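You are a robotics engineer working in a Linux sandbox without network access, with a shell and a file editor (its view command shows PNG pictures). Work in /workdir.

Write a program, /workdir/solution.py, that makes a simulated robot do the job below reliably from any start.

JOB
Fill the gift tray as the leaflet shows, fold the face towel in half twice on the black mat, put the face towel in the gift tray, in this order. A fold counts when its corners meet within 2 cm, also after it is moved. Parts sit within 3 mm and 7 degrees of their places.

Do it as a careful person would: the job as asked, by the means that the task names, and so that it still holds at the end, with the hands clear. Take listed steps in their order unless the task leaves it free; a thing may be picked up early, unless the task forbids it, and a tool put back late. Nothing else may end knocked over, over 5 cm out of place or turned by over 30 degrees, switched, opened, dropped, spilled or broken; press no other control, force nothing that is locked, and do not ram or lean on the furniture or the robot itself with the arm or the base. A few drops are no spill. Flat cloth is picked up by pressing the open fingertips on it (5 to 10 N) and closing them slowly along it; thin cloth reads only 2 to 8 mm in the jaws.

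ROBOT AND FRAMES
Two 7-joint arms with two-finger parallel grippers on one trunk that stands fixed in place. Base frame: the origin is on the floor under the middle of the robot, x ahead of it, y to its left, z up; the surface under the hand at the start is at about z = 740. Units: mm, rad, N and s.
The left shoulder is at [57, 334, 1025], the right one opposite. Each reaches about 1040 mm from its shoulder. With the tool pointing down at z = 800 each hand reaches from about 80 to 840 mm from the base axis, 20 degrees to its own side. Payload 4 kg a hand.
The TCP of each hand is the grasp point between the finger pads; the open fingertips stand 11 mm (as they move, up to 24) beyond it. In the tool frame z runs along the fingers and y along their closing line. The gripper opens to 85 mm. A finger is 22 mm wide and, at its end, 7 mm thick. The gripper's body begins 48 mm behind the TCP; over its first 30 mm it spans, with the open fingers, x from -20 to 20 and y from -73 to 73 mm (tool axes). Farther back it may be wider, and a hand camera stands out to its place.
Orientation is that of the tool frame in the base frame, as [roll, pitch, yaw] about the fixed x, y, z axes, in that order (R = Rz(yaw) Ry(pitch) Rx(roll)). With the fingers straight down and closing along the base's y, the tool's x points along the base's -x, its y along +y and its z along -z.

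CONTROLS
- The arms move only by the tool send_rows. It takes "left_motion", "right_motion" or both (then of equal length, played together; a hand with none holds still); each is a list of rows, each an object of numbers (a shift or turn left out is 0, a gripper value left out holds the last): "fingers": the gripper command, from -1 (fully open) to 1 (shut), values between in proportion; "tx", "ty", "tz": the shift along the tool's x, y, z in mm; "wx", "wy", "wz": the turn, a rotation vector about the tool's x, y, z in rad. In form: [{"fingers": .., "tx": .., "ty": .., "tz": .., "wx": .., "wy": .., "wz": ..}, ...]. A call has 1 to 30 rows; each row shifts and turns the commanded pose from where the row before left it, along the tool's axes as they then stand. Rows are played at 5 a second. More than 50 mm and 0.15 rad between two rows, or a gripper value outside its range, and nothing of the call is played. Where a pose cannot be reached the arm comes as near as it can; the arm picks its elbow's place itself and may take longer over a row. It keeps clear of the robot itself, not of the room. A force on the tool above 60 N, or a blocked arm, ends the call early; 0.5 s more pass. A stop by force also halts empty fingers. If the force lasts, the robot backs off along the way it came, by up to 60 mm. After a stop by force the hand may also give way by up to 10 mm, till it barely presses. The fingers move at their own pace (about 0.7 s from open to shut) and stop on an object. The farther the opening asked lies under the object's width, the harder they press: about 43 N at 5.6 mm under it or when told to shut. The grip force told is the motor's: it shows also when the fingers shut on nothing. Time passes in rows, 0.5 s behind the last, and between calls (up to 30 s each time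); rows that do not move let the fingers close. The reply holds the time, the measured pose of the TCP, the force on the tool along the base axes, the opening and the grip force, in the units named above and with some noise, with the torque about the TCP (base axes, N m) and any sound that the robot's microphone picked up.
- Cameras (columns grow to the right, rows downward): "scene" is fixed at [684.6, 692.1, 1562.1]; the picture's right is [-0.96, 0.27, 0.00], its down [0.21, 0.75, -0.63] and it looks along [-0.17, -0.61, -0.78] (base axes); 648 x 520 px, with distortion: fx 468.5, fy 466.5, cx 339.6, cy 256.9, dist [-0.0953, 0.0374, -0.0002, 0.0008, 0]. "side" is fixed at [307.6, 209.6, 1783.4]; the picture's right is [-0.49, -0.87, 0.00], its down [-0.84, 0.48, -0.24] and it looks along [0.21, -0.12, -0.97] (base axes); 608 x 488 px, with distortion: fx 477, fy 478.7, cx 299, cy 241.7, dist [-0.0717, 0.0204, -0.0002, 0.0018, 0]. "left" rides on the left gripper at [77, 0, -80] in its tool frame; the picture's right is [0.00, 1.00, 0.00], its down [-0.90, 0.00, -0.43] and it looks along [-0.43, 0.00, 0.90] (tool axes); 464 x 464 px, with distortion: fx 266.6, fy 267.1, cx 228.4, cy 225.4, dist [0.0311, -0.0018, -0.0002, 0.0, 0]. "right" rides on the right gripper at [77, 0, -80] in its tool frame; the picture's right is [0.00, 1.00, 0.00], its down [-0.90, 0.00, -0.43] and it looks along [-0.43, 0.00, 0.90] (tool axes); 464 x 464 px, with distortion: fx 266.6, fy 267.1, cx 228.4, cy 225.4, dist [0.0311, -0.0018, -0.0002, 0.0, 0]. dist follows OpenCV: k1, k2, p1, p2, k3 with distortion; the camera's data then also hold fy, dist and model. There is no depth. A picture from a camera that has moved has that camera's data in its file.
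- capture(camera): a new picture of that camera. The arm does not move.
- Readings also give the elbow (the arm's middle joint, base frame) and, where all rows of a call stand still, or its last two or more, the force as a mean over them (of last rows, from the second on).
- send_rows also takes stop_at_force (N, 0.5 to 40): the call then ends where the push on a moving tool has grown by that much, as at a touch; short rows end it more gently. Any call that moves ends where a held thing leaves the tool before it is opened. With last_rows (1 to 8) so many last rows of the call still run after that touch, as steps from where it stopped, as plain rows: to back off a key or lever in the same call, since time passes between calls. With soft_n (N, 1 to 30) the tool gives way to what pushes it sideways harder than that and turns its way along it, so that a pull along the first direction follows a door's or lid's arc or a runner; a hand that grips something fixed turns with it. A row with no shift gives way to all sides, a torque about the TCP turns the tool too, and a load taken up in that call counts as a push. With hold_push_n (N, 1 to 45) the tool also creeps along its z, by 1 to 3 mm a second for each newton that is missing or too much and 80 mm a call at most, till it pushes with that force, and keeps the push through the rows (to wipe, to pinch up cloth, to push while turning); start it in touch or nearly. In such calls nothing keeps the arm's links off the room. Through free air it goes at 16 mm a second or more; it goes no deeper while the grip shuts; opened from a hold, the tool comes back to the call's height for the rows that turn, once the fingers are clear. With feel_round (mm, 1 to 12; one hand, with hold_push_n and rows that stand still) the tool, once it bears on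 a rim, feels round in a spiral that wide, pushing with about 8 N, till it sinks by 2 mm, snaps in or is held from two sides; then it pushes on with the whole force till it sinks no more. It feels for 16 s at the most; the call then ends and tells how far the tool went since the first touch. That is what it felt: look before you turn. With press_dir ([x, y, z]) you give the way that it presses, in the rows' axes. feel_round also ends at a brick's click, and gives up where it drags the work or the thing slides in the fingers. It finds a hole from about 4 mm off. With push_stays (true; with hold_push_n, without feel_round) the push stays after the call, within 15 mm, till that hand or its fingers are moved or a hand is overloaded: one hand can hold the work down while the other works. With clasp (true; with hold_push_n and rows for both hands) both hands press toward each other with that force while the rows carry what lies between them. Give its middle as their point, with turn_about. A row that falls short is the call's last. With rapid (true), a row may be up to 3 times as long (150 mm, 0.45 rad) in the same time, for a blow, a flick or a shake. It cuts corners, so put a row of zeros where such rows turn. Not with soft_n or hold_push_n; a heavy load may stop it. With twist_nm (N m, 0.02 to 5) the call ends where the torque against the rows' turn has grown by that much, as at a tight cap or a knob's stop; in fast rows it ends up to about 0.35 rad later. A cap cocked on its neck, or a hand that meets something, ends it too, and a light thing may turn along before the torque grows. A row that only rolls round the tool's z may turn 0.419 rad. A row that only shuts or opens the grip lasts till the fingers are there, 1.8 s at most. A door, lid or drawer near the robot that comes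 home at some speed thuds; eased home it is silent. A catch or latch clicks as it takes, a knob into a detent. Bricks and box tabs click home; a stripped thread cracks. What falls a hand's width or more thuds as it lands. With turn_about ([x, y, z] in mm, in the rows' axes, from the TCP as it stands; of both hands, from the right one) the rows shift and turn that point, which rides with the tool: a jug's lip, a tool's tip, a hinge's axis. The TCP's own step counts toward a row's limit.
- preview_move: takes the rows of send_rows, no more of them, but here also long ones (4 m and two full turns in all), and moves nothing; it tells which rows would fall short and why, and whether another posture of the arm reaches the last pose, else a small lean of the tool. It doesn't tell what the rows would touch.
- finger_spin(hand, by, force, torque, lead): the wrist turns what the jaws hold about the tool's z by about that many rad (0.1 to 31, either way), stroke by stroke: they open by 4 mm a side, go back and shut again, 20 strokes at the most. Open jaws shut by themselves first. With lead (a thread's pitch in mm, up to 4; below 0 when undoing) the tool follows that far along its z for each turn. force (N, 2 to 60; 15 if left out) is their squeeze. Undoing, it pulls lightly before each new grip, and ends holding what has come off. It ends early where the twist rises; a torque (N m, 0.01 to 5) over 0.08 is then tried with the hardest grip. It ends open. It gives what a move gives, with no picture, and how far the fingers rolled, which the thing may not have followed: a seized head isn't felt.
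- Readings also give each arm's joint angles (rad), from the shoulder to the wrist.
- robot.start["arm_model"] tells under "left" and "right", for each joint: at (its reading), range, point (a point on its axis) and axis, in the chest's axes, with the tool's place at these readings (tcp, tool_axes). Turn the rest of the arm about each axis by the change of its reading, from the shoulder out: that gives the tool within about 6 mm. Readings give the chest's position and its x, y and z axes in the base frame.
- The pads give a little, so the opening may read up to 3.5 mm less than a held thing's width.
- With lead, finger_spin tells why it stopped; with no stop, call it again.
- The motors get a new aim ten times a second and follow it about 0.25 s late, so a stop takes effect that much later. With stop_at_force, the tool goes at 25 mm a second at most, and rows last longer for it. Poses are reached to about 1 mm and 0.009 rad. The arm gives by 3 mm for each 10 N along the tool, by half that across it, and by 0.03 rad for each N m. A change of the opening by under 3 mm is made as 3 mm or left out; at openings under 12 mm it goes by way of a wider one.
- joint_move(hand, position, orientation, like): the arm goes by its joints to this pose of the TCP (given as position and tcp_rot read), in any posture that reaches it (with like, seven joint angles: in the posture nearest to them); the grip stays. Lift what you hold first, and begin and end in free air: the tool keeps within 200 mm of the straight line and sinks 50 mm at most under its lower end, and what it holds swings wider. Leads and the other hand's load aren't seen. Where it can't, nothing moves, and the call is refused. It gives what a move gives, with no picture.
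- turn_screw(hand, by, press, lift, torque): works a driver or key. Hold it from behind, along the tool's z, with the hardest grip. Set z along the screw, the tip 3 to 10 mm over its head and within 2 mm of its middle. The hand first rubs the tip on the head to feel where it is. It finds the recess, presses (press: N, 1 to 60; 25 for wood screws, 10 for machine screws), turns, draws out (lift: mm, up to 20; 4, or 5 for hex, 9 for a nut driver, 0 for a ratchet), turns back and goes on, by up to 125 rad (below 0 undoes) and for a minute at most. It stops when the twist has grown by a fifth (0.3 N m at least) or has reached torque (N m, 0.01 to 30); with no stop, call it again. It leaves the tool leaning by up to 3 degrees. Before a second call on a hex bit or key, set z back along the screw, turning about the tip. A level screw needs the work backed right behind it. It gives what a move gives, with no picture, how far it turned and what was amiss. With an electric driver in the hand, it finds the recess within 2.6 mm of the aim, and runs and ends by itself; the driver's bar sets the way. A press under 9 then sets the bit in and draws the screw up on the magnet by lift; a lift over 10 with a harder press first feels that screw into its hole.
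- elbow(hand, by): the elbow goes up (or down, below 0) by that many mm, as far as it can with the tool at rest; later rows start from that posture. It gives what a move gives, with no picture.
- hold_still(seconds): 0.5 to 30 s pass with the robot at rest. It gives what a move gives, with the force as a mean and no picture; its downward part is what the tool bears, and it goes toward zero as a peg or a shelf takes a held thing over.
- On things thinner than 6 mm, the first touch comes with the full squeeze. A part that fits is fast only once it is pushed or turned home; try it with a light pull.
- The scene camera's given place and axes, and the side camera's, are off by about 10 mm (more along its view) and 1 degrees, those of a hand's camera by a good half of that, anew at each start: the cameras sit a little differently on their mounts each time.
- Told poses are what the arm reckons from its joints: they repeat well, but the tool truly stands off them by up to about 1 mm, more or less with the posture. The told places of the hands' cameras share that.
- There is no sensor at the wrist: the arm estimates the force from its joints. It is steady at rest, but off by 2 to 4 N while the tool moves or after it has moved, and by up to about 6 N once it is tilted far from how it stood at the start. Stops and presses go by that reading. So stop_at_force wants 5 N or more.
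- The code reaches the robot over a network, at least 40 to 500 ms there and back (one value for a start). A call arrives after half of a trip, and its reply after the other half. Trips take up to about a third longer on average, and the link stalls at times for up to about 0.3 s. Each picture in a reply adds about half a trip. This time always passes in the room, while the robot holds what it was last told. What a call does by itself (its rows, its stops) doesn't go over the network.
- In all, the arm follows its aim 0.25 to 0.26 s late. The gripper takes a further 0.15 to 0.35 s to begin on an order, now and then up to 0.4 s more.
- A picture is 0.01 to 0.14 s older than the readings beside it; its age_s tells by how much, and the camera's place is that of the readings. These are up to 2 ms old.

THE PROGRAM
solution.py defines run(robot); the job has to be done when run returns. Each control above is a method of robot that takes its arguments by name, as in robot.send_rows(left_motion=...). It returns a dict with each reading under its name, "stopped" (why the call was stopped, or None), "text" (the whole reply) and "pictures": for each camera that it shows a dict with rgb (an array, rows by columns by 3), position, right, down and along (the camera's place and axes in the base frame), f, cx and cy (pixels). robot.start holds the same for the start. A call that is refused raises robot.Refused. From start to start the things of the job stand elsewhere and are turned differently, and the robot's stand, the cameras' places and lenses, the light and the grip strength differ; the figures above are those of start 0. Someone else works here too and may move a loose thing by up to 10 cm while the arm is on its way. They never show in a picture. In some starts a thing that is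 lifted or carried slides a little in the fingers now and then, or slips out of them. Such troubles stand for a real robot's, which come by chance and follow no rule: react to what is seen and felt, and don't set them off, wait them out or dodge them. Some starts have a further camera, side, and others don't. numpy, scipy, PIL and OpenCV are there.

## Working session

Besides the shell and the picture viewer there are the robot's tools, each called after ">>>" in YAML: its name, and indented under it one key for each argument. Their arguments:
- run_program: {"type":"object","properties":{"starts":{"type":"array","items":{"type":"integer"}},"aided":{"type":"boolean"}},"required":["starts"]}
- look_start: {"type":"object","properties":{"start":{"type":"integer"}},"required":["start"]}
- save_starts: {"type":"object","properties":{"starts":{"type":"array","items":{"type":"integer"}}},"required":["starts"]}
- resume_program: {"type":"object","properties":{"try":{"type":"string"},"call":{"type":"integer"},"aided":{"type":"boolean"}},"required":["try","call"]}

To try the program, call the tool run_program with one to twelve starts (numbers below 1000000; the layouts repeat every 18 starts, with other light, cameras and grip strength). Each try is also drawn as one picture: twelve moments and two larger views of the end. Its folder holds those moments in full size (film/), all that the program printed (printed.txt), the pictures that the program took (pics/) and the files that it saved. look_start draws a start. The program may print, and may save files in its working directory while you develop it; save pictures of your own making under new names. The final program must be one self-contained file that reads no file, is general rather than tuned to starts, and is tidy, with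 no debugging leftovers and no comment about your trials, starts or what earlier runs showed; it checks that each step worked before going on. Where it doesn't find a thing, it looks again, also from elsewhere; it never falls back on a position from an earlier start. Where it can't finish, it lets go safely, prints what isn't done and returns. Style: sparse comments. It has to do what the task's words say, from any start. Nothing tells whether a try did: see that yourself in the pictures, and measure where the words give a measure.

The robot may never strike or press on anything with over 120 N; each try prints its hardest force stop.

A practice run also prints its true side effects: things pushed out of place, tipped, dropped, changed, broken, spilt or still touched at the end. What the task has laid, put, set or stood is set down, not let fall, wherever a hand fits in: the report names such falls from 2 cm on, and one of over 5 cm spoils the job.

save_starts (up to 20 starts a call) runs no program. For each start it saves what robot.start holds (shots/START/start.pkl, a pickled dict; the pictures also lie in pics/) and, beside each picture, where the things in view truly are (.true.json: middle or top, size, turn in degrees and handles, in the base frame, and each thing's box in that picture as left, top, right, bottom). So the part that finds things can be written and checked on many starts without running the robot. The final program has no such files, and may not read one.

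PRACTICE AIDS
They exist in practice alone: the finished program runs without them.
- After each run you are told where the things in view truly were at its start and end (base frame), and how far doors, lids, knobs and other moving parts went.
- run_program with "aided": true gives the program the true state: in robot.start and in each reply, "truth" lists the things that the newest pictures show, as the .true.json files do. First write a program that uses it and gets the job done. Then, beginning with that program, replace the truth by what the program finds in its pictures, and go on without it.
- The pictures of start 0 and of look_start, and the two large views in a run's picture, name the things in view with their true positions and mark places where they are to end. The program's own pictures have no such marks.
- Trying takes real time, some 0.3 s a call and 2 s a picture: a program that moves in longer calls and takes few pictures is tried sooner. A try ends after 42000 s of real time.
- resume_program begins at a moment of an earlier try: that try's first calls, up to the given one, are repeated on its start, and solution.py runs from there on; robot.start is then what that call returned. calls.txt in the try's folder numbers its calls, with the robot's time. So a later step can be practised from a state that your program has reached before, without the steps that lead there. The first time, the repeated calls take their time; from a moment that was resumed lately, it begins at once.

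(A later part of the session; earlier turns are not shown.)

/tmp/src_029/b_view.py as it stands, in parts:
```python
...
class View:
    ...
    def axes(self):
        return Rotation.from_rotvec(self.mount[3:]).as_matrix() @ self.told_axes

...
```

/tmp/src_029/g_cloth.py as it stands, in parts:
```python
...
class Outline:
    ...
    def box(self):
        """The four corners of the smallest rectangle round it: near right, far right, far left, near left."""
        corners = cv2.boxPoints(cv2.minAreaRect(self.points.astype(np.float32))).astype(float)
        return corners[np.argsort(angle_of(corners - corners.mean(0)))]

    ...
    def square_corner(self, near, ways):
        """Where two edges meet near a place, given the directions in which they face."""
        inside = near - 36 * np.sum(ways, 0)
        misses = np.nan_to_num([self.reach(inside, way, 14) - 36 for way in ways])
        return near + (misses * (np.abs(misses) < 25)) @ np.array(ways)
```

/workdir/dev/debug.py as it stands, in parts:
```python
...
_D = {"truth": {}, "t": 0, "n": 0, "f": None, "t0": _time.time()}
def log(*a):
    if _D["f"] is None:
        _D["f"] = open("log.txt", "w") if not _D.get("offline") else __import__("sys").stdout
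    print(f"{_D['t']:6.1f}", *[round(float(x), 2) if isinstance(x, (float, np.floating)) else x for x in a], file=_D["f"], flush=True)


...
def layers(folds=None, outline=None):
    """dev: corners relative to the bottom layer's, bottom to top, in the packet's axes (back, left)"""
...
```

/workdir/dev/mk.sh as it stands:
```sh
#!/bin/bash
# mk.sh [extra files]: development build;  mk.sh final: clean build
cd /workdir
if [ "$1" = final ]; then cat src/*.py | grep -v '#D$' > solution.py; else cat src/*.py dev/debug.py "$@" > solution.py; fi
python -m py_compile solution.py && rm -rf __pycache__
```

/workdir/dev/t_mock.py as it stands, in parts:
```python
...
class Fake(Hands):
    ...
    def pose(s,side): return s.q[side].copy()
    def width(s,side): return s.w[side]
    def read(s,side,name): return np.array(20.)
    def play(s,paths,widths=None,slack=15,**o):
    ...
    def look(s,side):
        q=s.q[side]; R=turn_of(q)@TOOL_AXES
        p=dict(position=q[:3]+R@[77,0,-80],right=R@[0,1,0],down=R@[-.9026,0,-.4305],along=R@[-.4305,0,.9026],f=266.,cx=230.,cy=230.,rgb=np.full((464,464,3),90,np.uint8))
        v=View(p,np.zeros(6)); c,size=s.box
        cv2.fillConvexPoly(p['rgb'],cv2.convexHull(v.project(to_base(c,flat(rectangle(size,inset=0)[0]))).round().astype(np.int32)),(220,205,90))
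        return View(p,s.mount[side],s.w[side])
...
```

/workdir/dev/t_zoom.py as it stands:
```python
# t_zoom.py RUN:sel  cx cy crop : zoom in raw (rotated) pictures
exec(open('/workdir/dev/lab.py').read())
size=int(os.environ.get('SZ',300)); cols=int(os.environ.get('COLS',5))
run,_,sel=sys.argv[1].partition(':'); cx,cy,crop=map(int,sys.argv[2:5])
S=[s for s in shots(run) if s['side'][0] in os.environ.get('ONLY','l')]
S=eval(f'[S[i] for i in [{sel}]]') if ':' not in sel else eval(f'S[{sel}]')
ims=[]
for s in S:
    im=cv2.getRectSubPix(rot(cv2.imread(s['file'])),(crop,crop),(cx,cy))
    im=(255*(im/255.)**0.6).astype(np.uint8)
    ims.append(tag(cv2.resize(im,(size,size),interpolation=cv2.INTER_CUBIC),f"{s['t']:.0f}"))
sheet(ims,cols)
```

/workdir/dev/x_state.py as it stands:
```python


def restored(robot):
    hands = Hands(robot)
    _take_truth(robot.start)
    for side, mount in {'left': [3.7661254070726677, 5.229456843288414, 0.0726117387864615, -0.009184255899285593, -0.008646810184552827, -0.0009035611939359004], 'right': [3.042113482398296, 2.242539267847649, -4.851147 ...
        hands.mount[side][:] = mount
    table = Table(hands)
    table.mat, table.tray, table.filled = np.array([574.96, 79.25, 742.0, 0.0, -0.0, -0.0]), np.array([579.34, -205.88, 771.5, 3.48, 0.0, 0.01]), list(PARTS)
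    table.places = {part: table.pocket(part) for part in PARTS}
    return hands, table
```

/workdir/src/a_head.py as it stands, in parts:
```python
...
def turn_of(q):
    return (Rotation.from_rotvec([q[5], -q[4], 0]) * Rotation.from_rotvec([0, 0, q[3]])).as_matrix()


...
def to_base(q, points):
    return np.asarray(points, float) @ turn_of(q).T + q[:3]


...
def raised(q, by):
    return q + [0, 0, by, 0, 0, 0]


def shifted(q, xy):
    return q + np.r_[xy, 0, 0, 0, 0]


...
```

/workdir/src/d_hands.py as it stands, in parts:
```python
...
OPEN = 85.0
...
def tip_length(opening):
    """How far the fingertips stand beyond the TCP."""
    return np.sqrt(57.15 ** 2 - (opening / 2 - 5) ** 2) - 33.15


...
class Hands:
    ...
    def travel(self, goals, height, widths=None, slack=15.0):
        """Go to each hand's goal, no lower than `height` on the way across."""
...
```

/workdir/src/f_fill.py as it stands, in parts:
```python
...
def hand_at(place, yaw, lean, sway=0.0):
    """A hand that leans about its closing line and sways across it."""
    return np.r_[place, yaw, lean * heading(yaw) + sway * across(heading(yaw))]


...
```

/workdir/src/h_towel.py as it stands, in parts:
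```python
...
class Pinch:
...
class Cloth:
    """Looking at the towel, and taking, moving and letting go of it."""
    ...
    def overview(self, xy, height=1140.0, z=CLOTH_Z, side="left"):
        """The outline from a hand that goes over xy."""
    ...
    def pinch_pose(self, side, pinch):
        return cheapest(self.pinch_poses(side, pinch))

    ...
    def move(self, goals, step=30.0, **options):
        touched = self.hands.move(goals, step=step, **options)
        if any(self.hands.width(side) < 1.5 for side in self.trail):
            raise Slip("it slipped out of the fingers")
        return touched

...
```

View /workdir/view/a.png

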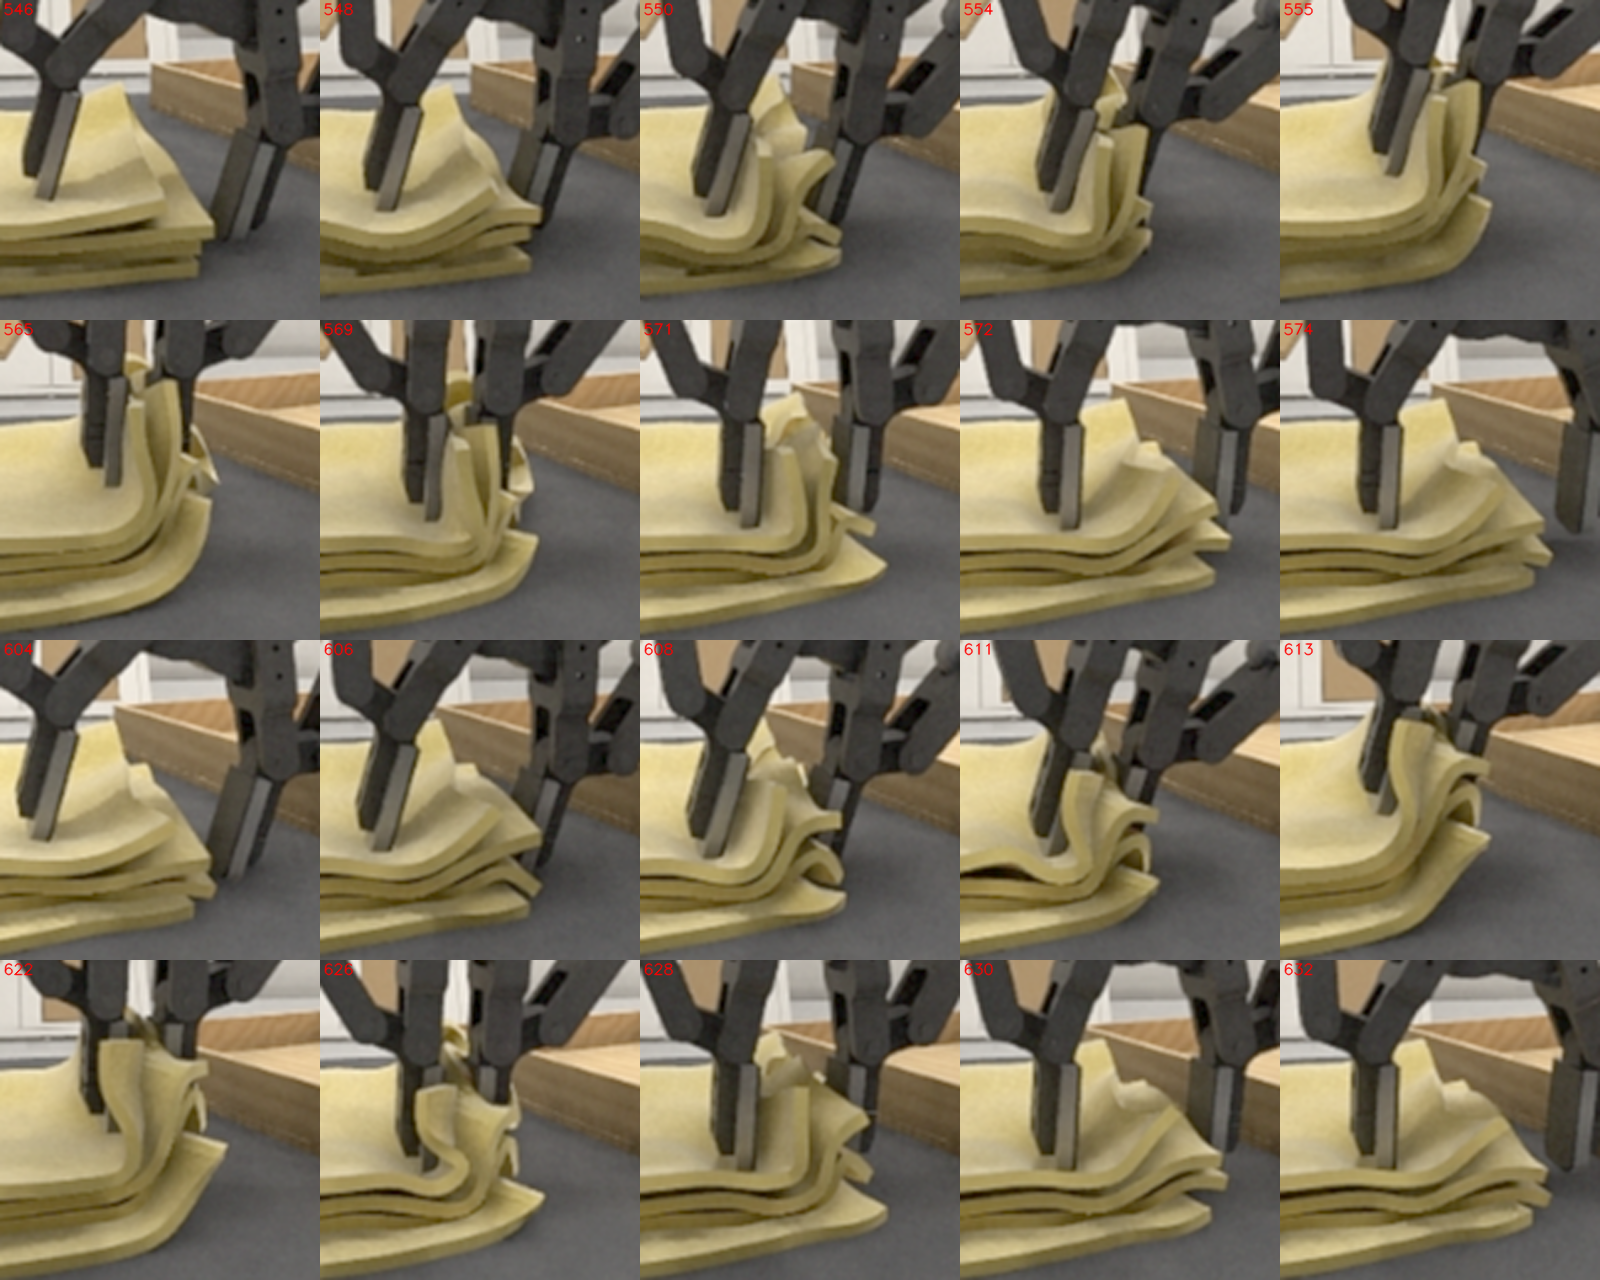

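```bash
cd /workdir && cat > dev/x_c3.py <<'EOF'

import os as _os
RUN = int(_os.path.basename(_os.getcwd()).split("_")[0]) if "start" in _os.getcwd() else 0


def seen(cloth, tag, watcher="left"):
    cloth.hands.look(watcher)
    q = cloth.hands.pose("right")
    log(tag, q[:3], q[4:], cloth.hands.width("right"), cloth.hands.read("right", "ft_force"), layers())


def order_now():
    c = np.array(_D["truth"]["face towel"]["own_corners"])
    i = int(c[:, 2].argmin())
    _D["order"] = [i, i ^ 1, i ^ 2, i ^ 3]


def jaw_path(q, inward, widths, tilts, anchor=1.0):
    sense = np.sign(turn_of(q)[:2, 1] @ inward)
    poses = [q + np.r_[0, 0, 0, 0, (t - tilts[0]) * inward] for t in tilts]
    tips = [to_base(p, (0, anchor * sense * w / 2, -tip_length(w))) for p, w in zip(poses, widths)]
    lows = [min(to_base(p, (0, -sense * (w / 2 + 7), -tip_length(w)))[2], to_base(p, (0, sense * w / 2, -tip_length(w)))[2] - 10) for p, w in zip(poses, widths)]
    return [p + np.r_[(tips[0] - tip)[:2], lows[0] - low, 0, 0, 0] for p, tip, low in zip(poses, tips, lows)][1:]


def v1(cloth, corner, back, left, line=36, inner=52, opening=60, tilt=0.28, tilt1=0.28, push=7, anchor=1.0, lay=0.05, end=62):
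    hands = cloth.hands
    pinch = Pinch(corner + line * back + (inner - opening / 2) * left, -back, opening, 4, tilt * left)
    q = cloth.pinch_pose("right", pinch)[1]
    hands.travel({"right": raised(q, 48)}, 880, {"right": opening})
    hands.move({"right": raised(q, -20)}, step=4, stop_at_force=5)
    hands.play({"right": [hands.pose("right")] * 5}, hold_push_n=push)
    ws = np.linspace(opening, 10, 17)
    ts = tilt + (tilt1 - tilt) * np.linspace(0, 1, 17) ** 1.5
    for a, b in ((0, 7), (7, 12), (12, 16)):
        path = jaw_path(hands.pose("right"), left, ws[a:b + 1], ts[a:b + 1], anchor)
        more = 4 * (b == 16)
        hands.play({"right": path + path[-1:] * more}, {"right": np.r_[ws[a + 1:b + 1], [5, 0, 0, 0][:more]]}, hold_push_n=push)
        seen(cloth, "closing")
    cloth.trail["right"] = 0
    start, eye = hands.pose("right"), hands.pose("left")
    cloth.move({"right": raised(start, 24)}, 10)
    seen(cloth, "lifted")
    over = lambda x, z, t=0.28: pose(start[:2] + x * left, 774 + z, start[3], t * left)
    cloth.move({"right": [over(95 * (1 - np.cos(a)), 136 * np.sin(a)) for a in (0.4, 0.8, 1.2)] + [over(110, 260)]}, 20)
    hands.move({"left": [shifted(eye, (-40, 0)), eye + [-40, 110, 220, 0, 0, 0]]}, slack=80)
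    seen(cloth, "hanging")
    hands.move({"left": [shifted(eye, (-40, 0)), eye]}, slack=80)
    way = ((110, 260, 0.2), (134, 158, 0.2), (95, 124, 0.2), (52, 82, max(lay, 0.2)), (14, 40, lay), (0, 18, lay))
    cloth.move({"right": [over(*stop) for stop in way]}, 14)
    seen(cloth, "over")
    cloth.move({"right": over(0, -12, lay)}, 4, stop_at_force=5)
    hands.play({"right": [hands.pose("right")] * 7}, hold_push_n=7)
    seen(cloth, "laid")
    del cloth.trail["right"]
    ws, ts = np.linspace(hands.width("right"), end, 17), np.linspace(lay, 0.05, 17)
    for a, b in ((0, 7), (7, 16)):
        hands.play({"right": jaw_path(hands.pose("right"), left, ws[a:b + 1], ts[a:b + 1])}, {"right": ws[a + 1:b + 1]}, hold_push_n=6)
        seen(cloth, "opening")
    hands.move({"right": raised(hands.pose("right"), 32)}, step=8)
    seen(cloth, "released")


def run(robot):
    hands, table = restored(robot)
    cloth = Cloth(table)
    place = hands.pose("left")[:2] + (12, 80)
    for test in TESTS[RUN % len(TESTS)]:
        packet = cloth.overview(place + (40, 0), 1010, 758, "right")
        if "order" not in _D:
            order_now()
        place = packet.centre
        (back, left), size = packet.axes()
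        corner = packet.square_corner(packet.box()[0], (-left, -back))
        log("TEST", test, corner, size, layers())
        hands.travel({"right": pose(corner + (60, -80), 950, -1.5)}, 950, slack=80)
        hands.travel({"left": hand_at(np.r_[corner + (-70, 40), 850], -0.15, 0.95)}, 900, {"left": OPEN}, 80)
        v1(cloth, corner, back, left, **test)
        hands.travel({"right": pose(corner + (60, -80), 950, -1.5)}, 950, slack=80)


TESTS = [[dict(push=16), dict(tilt1=0.6, push=10, lay=0.4), dict(opening=80, inner=72, tilt=0.2, tilt1=0.4, push=10, end=82)]]
EOF
dev/mk.sh dev/x_state.py dev/x_c3.py && echo ok
```

```text
ok
```

>>> resume_program:
  try: "030_start23"
  call: 280
  aided: true

```text
start 23: the program ran to its end; ended at 711 s after 96 calls; force stops 0; side effects: none; picture: runs/032_start23/film.png
truly, at the start (base frame, mm): gift tray middle [580.0, -205.0, 756.0], turned 109.0 degrees; face cream jar middle [484.0, 408.0, 762.0], turned 98.0 degrees; serum bottle middle [702.0, 334.0, 784.0], turned -96.0 degrees; wrapped soap middle [603.0, 354.0, 765.0], turned -63.0 degrees; lip balm middle [546.0, 332.0, 773.0], turned 15.0 degrees; roll-on perfume middle [678.0, 385.0, 780.0], turned 13.0 degrees; face towel middle [546.0, 150.0, 760.0], its own corners [[470.0, 143.0, 745.0], [538.0, 49.0, 746.0], [664.0, 240.0, 745.0], [439.0, 163.0, 769.0]], 31% lying open; black mat top [575.0, 80.0, 742.0], turned 90.0 degrees; gift tray top [610.0, -194.0, 746.0], turned -71.0 degrees; saddle hook middle [506.0, 485.0, 771.0], turned -90.0 degrees; rack post middle [655.0, 505.0, 818.0], turned 90.0 degrees; saddle hook middle [506.0, 530.0, 771.0], turned -90.0 degrees; hook holder middle [528.0, 530.0, 760.0], turned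 -90.0 degrees; saddle hook middle [506.0, 575.0, 771.0], turned -90.0 degrees; rack post middle [655.0, 575.0, 818.0], turned 90.0 degrees
truly, at the end (base frame, mm): gift tray middle [579.0, -205.0, 756.0], turned 109.0 degrees; face cream jar middle [490.0, -308.0, 774.0], turned 57.0 degrees; serum bottle middle [443.0, -175.0, 798.0], turned -135.0 degrees; wrapped soap middle [465.0, -237.0, 778.0], turned -70.0 degrees; lip balm middle [475.0, -266.0, 786.0], turned -24.0 degrees; roll-on perfume middle [454.0, -207.0, 793.0], turned -28.0 degrees; face towel middle [516.0, 45.0, 758.0], its own corners [[486.0, -30.0, 752.0], [479.0, -42.0, 748.0], [481.0, -48.0, 761.0], [475.0, -36.0, 782.0]], 26% lying open; black mat top [575.0, 80.0, 742.0], turned 90.0 degrees; gift tray top [610.0, -194.0, 746.0], turned -71.0 degrees; yellow nail polish middle [506.0, -455.0, 774.0], turned -90.0 degrees; blue nail polish middle [572.0, -455.0, 774.0], turned -90.0 degrees; lipstick cap middle [440.0, -455.0, 760.0], turned 90.0 degrees; beige foundation bottle middle [638.0, -455.0, 776.0], turned -90.0 degrees; cream foundation bottle middle [704.0, -455.0, 776.0], turned -90.0 degrees; lipstick cap middle [506.0, -520.0, 760.0], turned 90.0 degrees; teal nail polish middle [572.0, -520.0, 774.0], turned -90.0 degrees
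```

```bash
cd /workdir; grep -v overview runs/032_start23/log.txt | cut -c1-170; SZ=300 COLS=5 python dev/t_zoom.py 032_start23:0:30 245 265 150
```

```text
 530.1 TEST {'push': 16} [453.57 -38.27] [130.03 182.93] [459 -32 745] (0 -1 7) (-2 -5 12) (-5 11 23) MAX 16
 549.2 closing [492.3 -13.8 770.5] [0.01 0.27] 38.9 [-1.  -7.4 13.6] [462 -29 745] (1 1 10) (-1 -2 17) (-4 14 27) MAX 16
 550.9 closing [493.   -4.  771.1] [0.02 0.28] 22.8 [-0.5 -5.1 15.6] [466  -8 748] (2 -6 8) (0 -7 25) (-3 12 35) MAX 19
 553.1 closing [494.    2.9 773.3] [0.01 0.29] 12.9 [-0.9 -3.7 17.1] [467   4 754] (3 -8 3) (4 -13 24) (0 10 32) MAX 23
 554.5 lifted [490.1   3.7 788. ] [0.   0.28] 11.6 [-0.5  0.3 -1.5] [463   5 769] (3 -9 3) (5 -14 25) (2 11 32) MAX 25
 561.1 hanging [ 496.1  112.2 1033.8] [0.   0.28] 11.2 [ 0.9 -0.4 -1.2] [ 469  114 1015] (3 -9 2) (5 -15 24) (-1 5 31) MAX 21
 569.4 over [493.3   4.3 791.7] [0.   0.05] 10.9 [-0.3  0.5  0.3] [476 -14 767] (-6 6 10) (-2 7 34) (-11 28 35) MAX 30
 573.0 laid [494.    3.9 781.8] [0.   0.05] 10.9 [-0.7 -0.8  6.3] [477 -15 757] (-6 7 10) (-3 8 35) (-11 29 35) MAX 31
 575.0 opening [493.6  -5.6 776.8] [-0.    0.06] 33.7 [0.1 1.2 4.3] [477 -18 748] (-8 -4 18) (-9 -4 35) (-11 16 41) MAX 20
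 578.0 opening [493.7 -20.3 770.6] [-0.    0.06] 63.4 [-0.5  1.1  5.3] [477 -19 748] (-7 -8 22) (-8 -5 35) (-9 15 40) MAX 23
 579.9 released [493.5 -21.  800.3] [-0.    0.06] 62.7 [ 0.1  0.5 -0.6] [476 -23 748] (-3 -17 13) (-7 -18 24) (-11 1 38) MAX 20
 593.3 TEST {'tilt1': 0.6, 'push': 10, 'lay': 0.4} [465.32 -44.1 ] [130.41 179.86] [476 -23 748] (-3 -17 13) (-7 -18 24) (-11 1 38) MAX 20
 613.0 closing [498.6 -16.3 771.9] [-0.05  0.36] 37.6 [ 0.3 -4.2  9.2] [472 -23 747] (0 -13 16) (-4 -9 34) (-5 12 40) MAX 25
 614.7 closing [497.3 -10.1 771.1] [-0.07  0.48] 22.4 [-1.  -4.2  9. ] [472 -15 745] (1 -11 15) (-4 -9 41) (-5 7 40) MAX 19
 617.3 closing [497.   -5.2 768.2] [-0.09  0.6 ] 11.2 [ 0.3 -1.7 11.3] [470   0 744] (3 -14 9) (0 -23 37) (-2 -6 38) MAX 23
 618.8 lifted [494.6  -5.1 787.2] [-0.09  0.59] 10.9 [-1.1  0.2 -1.7] [468   0 764] (2 -14 8) (-1 -22 36) (-2 -6 37) MAX 22
 625.3 hanging [ 479.4  104.8 1033.4] [-0.05  0.27] 10.6 [-0.3  1.  -1.8] [ 453  102 1007] (3 -11 14) (-2 -11 42) (-3 7 38) MAX 19
 633.5 over [497.4  -5.1 791.4] [-0.06  0.39] 10.6 [-0.1  2.3  1.8] [471  -4 764] (3 -13 13) (-1 -16 43) (-3 0 40) MAX 16
 637.4 laid [497.7  -4.3 775.2] [-0.06  0.4 ] 10.6 [ 0.  -1.4  6.6] [471  -3 747] (3 -13 14) (-1 -17 44) (-3 0 41) MAX 17
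 639.4 opening [498.   -9.6 773. ] [-0.04  0.25] 34.0 [-1.   0.8  6.7] [475  -6 744] (0 -23 21) (-4 -18 40) (-8 -2 41) MAX 23
 641.9 opening [499.8 -19.7 771.6] [-0.    0.06] 63.4 [-0.9  0.   5.8] [475  -6 744] (2 -26 19) (-4 -23 34) (-8 -2 41) MAX 26
 643.7 released [499.7 -20.9 800.6] [-0.01  0.06] 62.7 [-1.6 -0.7 -1.1] [475  -9 745] (3 -30 9) (0 -33 22) (-7 -18 35) MAX 33
 656.6 TEST {'opening': 80, 'inner': 72, 'tilt': 0.2, 'tilt1': 0.4, 'push': 10, 'end': 82} [470.   -46.32] [131.59 178.28] [475  -9 745] (3 -30 9) (0 -33 22) (-7 -18 35) 
 676.7 closing [497.6  -0.2 769.6] [-0.06  0.24] 49.2 [-0.1 -6.9  9.8] [476 -11 745] (0 -20 13) (-5 -24 33) (-13 -6 40) MAX 25
 678.3 closing [494.6  10.6 770.9] [-0.07  0.32] 25.1 [ 0.8 -3.4 10. ] [470  -1 754] (2 -10 6) (-2 -17 24) (-12 16 43) MAX 34
 680.6 closing [493.8  17.  772. ] [-0.09  0.39] 13.2 [ 0.2 -2.3 11.2] [469   7 755] (1 -9 12) (0 -16 30) (-11 8 42) MAX 26
 682.1 lifted [491.4  17.3 789.6] [-0.09  0.39] 12.5 [-0.6  0.9 -0.5] [467   8 773] (1 -10 12) (0 -17 30) (-12 7 41) MAX 27
 688.6 hanging [ 468.4  124.6 1034. ] [-0.07  0.27] 12.5 [ 0.7  0.4 -1. ] [ 444  113 1018] (1 -7 13) (0 -13 32) (-12 12 40) MAX 28
 696.9 over [492.7  16.9 791.9] [-0.02  0.05] 12.5 [0.7 0.1 1.4] [469   2 779] (1 -5 12) (-1 -6 34) (-14 21 34) MAX 30
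 700.5 laid [494.6  16.4 782.2] [-0.01  0.04] 12.5 [-1.  -0.8  7.4] [471   1 769] (1 -4 12) (-1 -6 34) (-14 22 34) MAX 31
 702.5 opening [497.5   3.2 776.6] [-0.01  0.05] 43.6 [0.4 1.7 4.3] [476 -18 761] (-1 -9 17) (-6 -5 39) (-12 16 40) MAX 27
 705.0 opening [501.7 -14.8 765.1] [-0.01  0.05] 82.8 [-1.5  2.1  5.3] [477 -18 754] (-4 -18 6) (-4 -19 21) (-10 2 36) MAX 22
 706.8 released [501.9 -16.5 794.4] [-0.01  0.05] 81.8 [ 0.1  0.  -1. ] [486 -30 752] (-7 -12 -4) (-5 -18 9) (-11 -6 30) MAX 19
```

View /workdir/view/a.png

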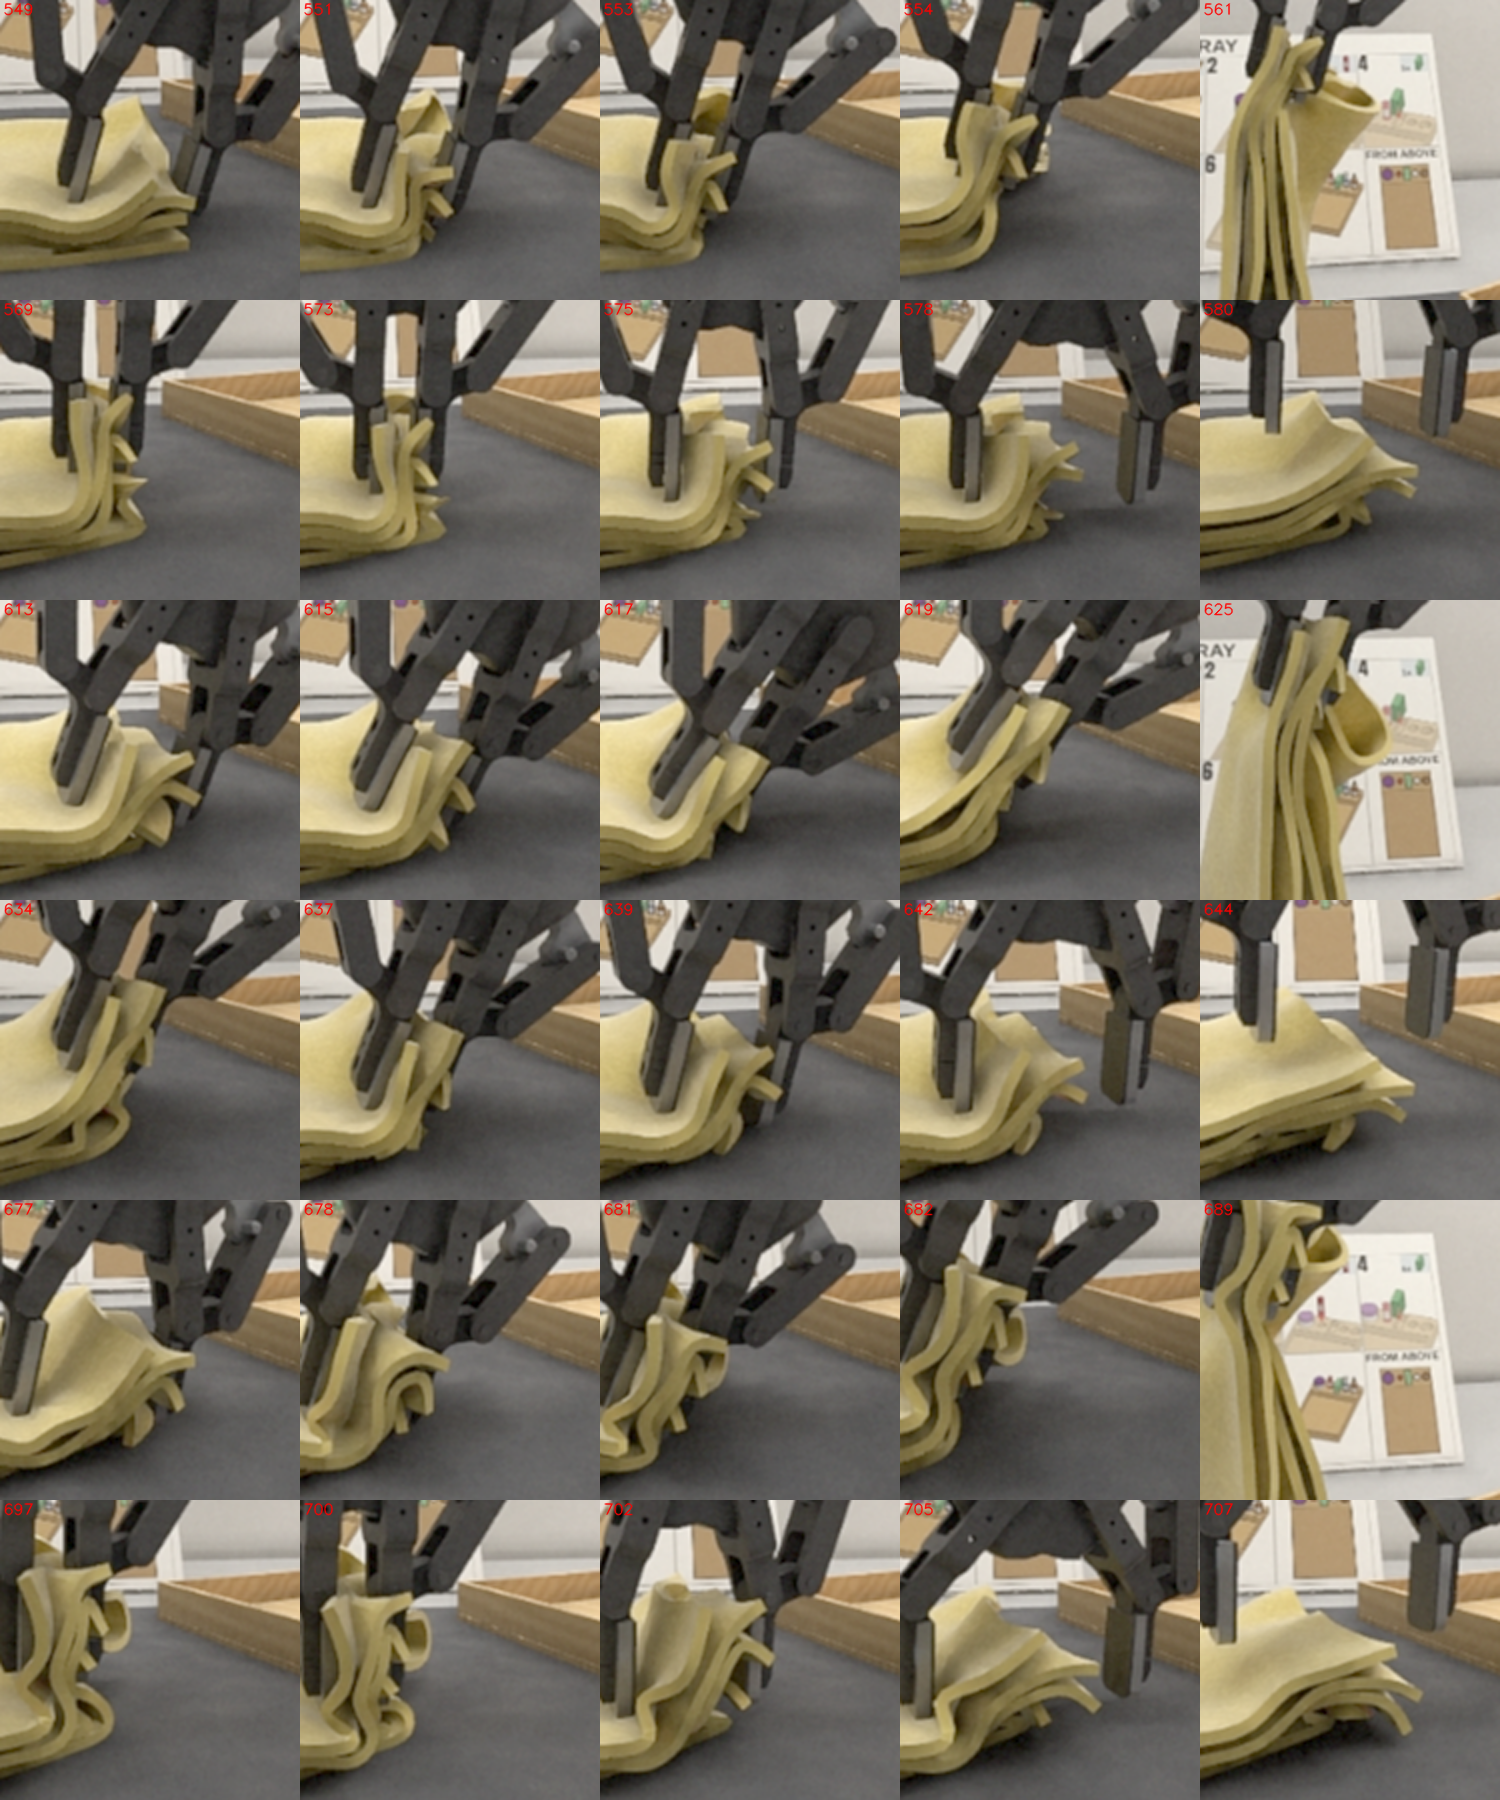

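```bash
cd /workdir && for d in runs/024_*; do echo == $d; grep -E "BEFORE|hanging|trial:" $d/log.txt | sed -E 's/TRUE.*sides \[[0-9,]*\]//' | cut -c1-150; done
```

```text
== runs/024_start10
 744.8 BEFORE long50 [151.02 188.12] AB 4 CD 21 AD 16 BC 40 AC 37 BD 19 B-A [ 4  1 16] C-D [-16  14   1] D-A [-14   8  -1]
 766.4    hanging 12.0  AB 7 CD 39 AD 40 BC 63 AC 68 BD 38 B-A [-7  2  9] C-D [-36  14 -71] D-A [ -6  40 -60]
 788.6 BEFORE long50 [147.78 201.57] AB 18 CD 60 AD 35 BC 70 AC 82 BD 38 B-A [-18   1   2] C-D [-54  25   4] D-A [-2 35  0]
 809.5    hanging 15.3  AB 19 CD 73 AD 38 BC 96 AC 110 BD 29 B-A [-18   7   7] C-D [ -41   60 -144] D-A [-13  36   5]
 830.3 BEFORE long50 [132.98 203.23] AB 21 CD 83 AD 40 BC 108 AC 123 BD 30 B-A [-20   7   0] C-D [-41  72   6] D-A [-15  37   0]
 852.0    hanging 16.8  AB 23 CD 90 AD 36 BC 113 AC 126 BD 26 B-A [-22   8  10] C-D [ -24   87 -148] D-A [-15  33   9]
 872.6 BEFORE - [131.   199.58] AB 23 CD 83 AD 43 BC 111 AC 126 BD 31 B-A [-22   8   0] C-D [-32  77   6] D-A [-17  39   0]
== runs/024_start11
 766.2 BEFORE end [143.9  187.98] AB 14 CD 9 AD 11 BC 22 AC 12 BD 25 B-A [-8 11 -2] C-D [ 3  9 11] D-A [ 9 -7  4]
 786.8    hanging 13.4  AB 11 CD 25 AD 13 BC 31 AC 23 BD 23 B-A [-11   0 -16] C-D [ 2 25 19] D-A [11 -6  5]
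 804.8 BEFORE end [144.46 177.32] AB 11 CD 4 AD 11 BC 18 AC 10 BD 15 B-A [-7 -9 -2] C-D [ 2  4 20] D-A [ 8 -7  1]
 828.6    hanging 12.2  AB 9 CD 20 AD 11 BC 29 AC 24 BD 9 B-A [   6   -7 -164] C-D [ 1 20 27] D-A [11  1  1]
 846.6 BEFORE end [131.86 185.58] AB 130 CD 15 AD 10 BC 117 AC 14 BD 131 B-A [  2 130   3] C-D [-6 14 11] D-A [10 -1  8]
 859.7 PRINT trial: it slipped out of the fingers
== runs/024_start12
 697.4 BEFORE long [146.72 186.89] AB 18 CD 5 AD 31 BC 12 AC 29 BD 16 B-A [  9 -16   2] C-D [-5 -2 -9] D-A [ 25 -19  15]
 717.0    hanging 17.7  AB 21 CD 5 AD 26 BC 4 AC 26 BD 6 B-A [-17 -13  22] C-D [  3  -4 -12] D-A [-23 -12  51]
 734.8 BEFORE long [129.45 184.52] AB 24 CD 5 AD 17 BC 9 AC 21 BD 8 B-A [-18 -16   9] C-D [ 1 -5 -8] D-A [-10 -14  22]
 746.9 PRINT trial: it slipped out of the fingers
== runs/024_start13
 566.0 BEFORE short [133.3  188.28] AB 12 CD 11 AD 9 BC 11 AC 14 BD 2 B-A [11 -4  6] C-D [ -4 -10 -11] D-A [ 9 -3 22]
 580.3    hanging 17.6  AB 25 CD 7 AD 40 BC 13 AC 33 BD 17 B-A [ 14 -21   6] C-D [ -4   6 -20] D-A [ 11 -38  27]
 596.8 BEFORE short [142.55 141.15] AB 73 CD 8 AD 74 BC 14 AC 82 BD 8 B-A [ 21 -70   0] C-D [-1 -8 -9] D-A [ 14 -73  13]
 611.0    hanging 23.5  AB 25 CD 6 AD 37 BC 13 AC 33 BD 15 B-A [ 16 -19   1] C-D [ -5   3 -18] D-A [ 15 -34  16]
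 624.7 BEFORE short [145.7  124.52] AB 49 CD 7 AD 53 BC 25 AC 60 BD 22 B-A [ 27 -41   0] C-D [  2  -7 -11] D-A [  8 -52  11]
 633.2 PRINT trial: it slipped out of the fingers
== runs/024_start15
 586.1 BEFORE tip [132.78 186.65] AB 14 CD 7 AD 1 BC 16 AC 8 BD 13 B-A [13 -4  6] C-D [ -3  -6 -12] D-A [ 0 -1 20]
 608.6    hanging 8.8  AB 56 CD 10 AD 56 BC 11 AC 45 BD 1 B-A [ 51  23 231] C-D [-9 -5 -4] D-A [ 51  22 252]
 625.3 BEFORE tip [154.12 171.77] AB 51 CD 3 AD 61 BC 21 AC 64 BD 17 B-A [-32 -40   0] C-D [ 1 -3 -7] D-A [-25 -56  10]
 642.6    hanging 12.5  AB 47 CD 9 AD 37 BC 21 AC 34 BD 12 B-A [-46   9 184] C-D [ 4 -8 -9] D-A [-37   1 203]
 659.7 BEFORE tip [125.14 222.34] AB 134 CD 2 AD 139 BC 22 AC 138 BD 21 B-A [-130  -31    0] C-D [ 2 -1 -6] D-A [-129  -52   14]
 678.9    hanging 10.8  AB 97 CD 1 AD 98 BC 5 AC 99 BD 6 B-A [-16  96 166] C-D [  1   1 -12] D-A [-22  96 197]
 696.0 BEFORE - [206.59 161.78] AB 140 CD 9 AD 148 BC 14 AC 140 BD 14 B-A [-132   47  -27] C-D [ 7 -5 -5] D-A [-143   39   -8]
== runs/024_start16
 679.2 BEFORE long50 [139.59 191.04] AB 13 CD 12 AD 10 BC 25 AC 16 BD 22 B-A [-6 11 -4] C-D [10  7 12] D-A [ 6 -8  2]
 700.6    hanging 15.1  AB 26 CD 7 AD 16 BC 35 AC 9 BD 40 B-A [ 21  15 -22] C-D [ 0  7 24] D-A [ -5 -15  14]
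 722.8 BEFORE long50 [122.57 188.96] AB 27 CD 6 AD 14 BC 41 AC 16 BD 37 B-A [20 18 -1] C-D [-6 -1 28] D-A [  1 -14   0]
 744.1    hanging 19.7  AB 35 CD 5 AD 16 BC 42 AC 11 BD 45 B-A [ 34   6 -29] C-D [ 1  5 18] D-A [ -6 -15  10]
 765.6 BEFORE long50 [121.24 186.31] AB 22 CD 5 AD 26 BC 35 AC 21 BD 40 B-A [22  3  0] C-D [ 3  4 17] D-A [ -6 -25   3]
 786.2    hanging 21.6  AB 15 CD 6 AD 27 BC 31 AC 22 BD 37 B-A [15  1 -2] C-D [ 3  5 16] D-A [-11 -25   8]
 807.0 BEFORE - [118.34 183.93] AB 16 CD 6 AD 29 BC 32 AC 25 BD 38 B-A [16  3  0] C-D [ 4  4 17] D-A [ -4 -29   2]
== runs/024_start2
 613.0 BEFORE diag [148.96 189.27] AB 13 CD 7 AD 28 BC 16 AC 28 BD 16 B-A [11 -6 15] C-D [ -2  -7 -11] D-A [27 -6 21]
 631.6    hanging 9.6  AB 37 CD 3 AD 52 BC 16 AC 49 BD 19 B-A [ -9 -36  99] C-D [ -1   3 -23] D-A [  1 -52 139]
 647.5 BEFORE diag [131.7 180. ] AB 48 CD 5 AD 66 BC 29 AC 68 BD 30 B-A [-19 -44   7] C-D [ -5  -2 -11] D-A [  2 -66  12]
 664.5    hanging 15.5  AB 98 CD 3 AD 104 BC 32 AC 107 BD 32 B-A [-89 -40  96] C-D [ -3  -1 -16] D-A [-77 -70 123]
 678.7 BEFORE diag [121.61 188.15] AB 77 CD 4 AD 76 BC 36 AC 77 BD 32 B-A [-75 -19   3] C-D [  2  -4 -14] D-A [-60 -47  14]
 694.1    hanging 22.4  AB 65 CD 4 AD 79 BC 34 AC 79 BD 30 B-A [-55 -34 -19] C-D [  3  -3 -18] D-A [-47 -63  11]
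 708.7 BEFORE - [106.72 207.58] AB 73 CD 5 AD 81 BC 29 AC 85 BD 24 B-A [-63 -37   3] C-D [  1  -5 -14] D-A [-55 -60  14]
== runs/024_start3
 830.5 BEFORE tip [143.37 187.67] AB 5 CD 10 AD 21 BC 12 AC 10 BD 22 B-A [-1 -5 -7] C-D [ 9 -5 10] D-A [-19   8 -22]
 849.5    hanging 10.4  AB 7 CD 38 AD 42 BC 9 AC 11 BD 35 B-A [-5 -5 -6] C-D [ 13  36 224] D-A [ -24  -34 -228]
 865.8 BEFORE tip [152.62 184.33] AB 1 CD 112 AD 105 BC 10 AC 11 BD 106 B-A [-1  1 -9] C-D [-112   -6    5] D-A [104  14 -17]
 884.6    hanging 14.4  AB 3 CD 69 AD 62 BC 6 AC 7 BD 63 B-A [  0   3 -10] C-D [-68  11 167] D-A [  62   -7 -180]
 901.5 BEFORE tip [191.93 148.55] AB 6 CD 158 AD 159 BC 13 AC 15 BD 154 B-A [ 4  4 -9] C-D [-153  -38    0] D-A [150  53 -13]
 919.2    hanging 12.5  AB 9 CD 38 AD 47 BC 7 AC 16 BD 42 B-A [  5   8 -20] C-D [ 22 -31 161] D-A [ -14   45 -189]
 937.9 BEFORE - [136.31 198.53] AB 4 CD 101 AD 106 BC 7 AC 11 BD 104 B-A [ -1   4 -40] C-D [-68 -75   0] D-A [ 64  85 -45]
== runs/024_start5
 588.9 BEFORE end [133.05 187.97] AB 13 CD 8 AD 6 BC 14 AC 7 BD 18 B-A [  4 -12  -7] C-D [ 7 -4  5] D-A [  0   6 -17]
 607.0    hanging 12.3  AB 22 CD 9 AD 14 BC 9 AC 13 BD 11 B-A [ 12 -18  -7] C-D [ 7  5 10] D-A [  2 -14 -28]
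 624.6 BEFORE end [137.05 177.16] AB 16 CD 18 AD 19 BC 11 AC 9 BD 9 B-A [  9 -13 -13] C-D [ 7 17  7] D-A [  2 -19 -21]
 642.8    hanging 13.2  AB 27 CD 17 AD 37 BC 1 AC 28 BD 17 B-A [  9 -25 -11] C-D [13 11  5] D-A [ -3 -37 -27]
 660.1 BEFORE end [136.17 183.44] AB 21 CD 22 AD 36 BC 5 AC 16 BD 20 B-A [ 13 -16  -4] C-D [ 2 22 -1] D-A [  7 -35  -8]
 681.4    hanging 3.6  AB 25 CD 26 AD 58 BC 64 AC 82 BD 44 B-A [ 18 -17   3] C-D [ 13 -23   3] D-A [   1  -58 -270]
 698.8 BEFORE - [156.45 196.67] AB 13 CD 27 AD 48 BC 32 AC 22 BD 59 B-A [10 -8 -3] C-D [ 15 -23   2] D-A [-16  45  -3]
== runs/024_start6
 631.8 BEFORE long [147.48 187.29] AB 9 CD 9 AD 22 BC 21 AC 29 BD 13 B-A [ 9 -3  7] C-D [ 4 -8 -9] D-A [20 -9 16]
 657.0    hanging 11.2  AB 41 CD 9 AD 47 BC 38 AC 55 BD 30 B-A [41 -5 95] C-D [ 2 -9 -6] D-A [ 33 -34 147]
 681.7 BEFORE long [154.36 193.57] AB 54 CD 11 AD 45 BC 36 AC 55 BD 36 B-A [54  3  5] C-D [10 -4 -2] D-A [ 35 -28   2]
 704.6    hanging 18.0  AB 15 CD 9 AD 36 BC 43 AC 35 BD 41 B-A [-2 15 60] C-D [ 4 -8 -3] D-A [-35  -9  70]
 728.1 BEFORE long [133.48 183.6 ] AB 45 CD 10 AD 21 BC 44 AC 30 BD 39 B-A [39 23 10] C-D [ 6 -8 -3] D-A [ 18 -10   3]
 751.9    hanging 18.3  AB 13 CD 14 AD 24 BC 40 AC 29 BD 31 B-A [ 1 13 74] C-D [  3 -14  -6] D-A [-23  -7  70]
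 774.5 BEFORE - [116.72 196.15] AB 15 CD 12 AD 20 BC 40 AC 28 BD 34 B-A [ 9 12 23] C-D [ 8 -9 -5] D-A [ -5 -19  11]
== runs/024_start7
 591.9 BEFORE short [149.24 189.39] AB 10 CD 9 AD 27 BC 23 AC 33 BD 17 B-A [ 8 -6  9] C-D [  0  -9 -12] D-A [ 23 -14  19]
 608.0    hanging 16.8  AB 18 CD 2 AD 35 BC 18 AC 35 BD 17 B-A [ 12 -13   7] C-D [  2   1 -17] D-A [ 21 -28  22]
 624.7 BEFORE short [155.4  137.86] AB 18 CD 11 AD 54 BC 48 AC 65 BD 37 B-A [ 11 -14   0] C-D [  4 -10  -7] D-A [ 25 -48   7]
 642.0    hanging 21.6  AB 21 CD 2 AD 34 BC 12 AC 32 BD 14 B-A [ 12 -17  10] C-D [ -1   2 -18] D-A [ 24 -24  15]
 657.9 BEFORE short [156.77 117.58] AB 14 CD 10 AD 31 BC 27 AC 40 BD 17 B-A [  8 -11   1] C-D [  4  -9 -13] D-A [ 18 -25  13]
 672.5    hanging 24.4  AB 13 CD 3 AD 28 BC 17 AC 29 BD 16 B-A [ 9 -9  3] C-D [  2   2 -21] D-A [ 24 -14  13]
 687.1 BEFORE - [151.99 118.4 ] AB 9 CD 11 AD 25 BC 28 AC 36 BD 18 B-A [ 3 -8  2] C-D [  6  -9 -13] D-A [ 17 -19  13]
== runs/024_start8
 580.7 BEFORE diag [151.76 190.55] AB 13 CD 6 AD 27 BC 16 AC 30 BD 14 B-A [12 -6 12] C-D [ 0 -6 -9] D-A [ 25 -10  20]
 596.2    hanging 11.5  AB 9 CD 3 AD 15 BC 11 AC 18 BD 8 B-A [ 5 -8 18] C-D [ -1  -3 -23] D-A [  1 -15  72]
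 611.6 BEFORE diag [132.79 178.98] AB 21 CD 9 AD 30 BC 7 AC 24 BD 8 B-A [ 16 -14   1] C-D [-9  0 -8] D-A [ 22 -20  13]
 620.2 PRINT trial: it slipped out of the fingers
```

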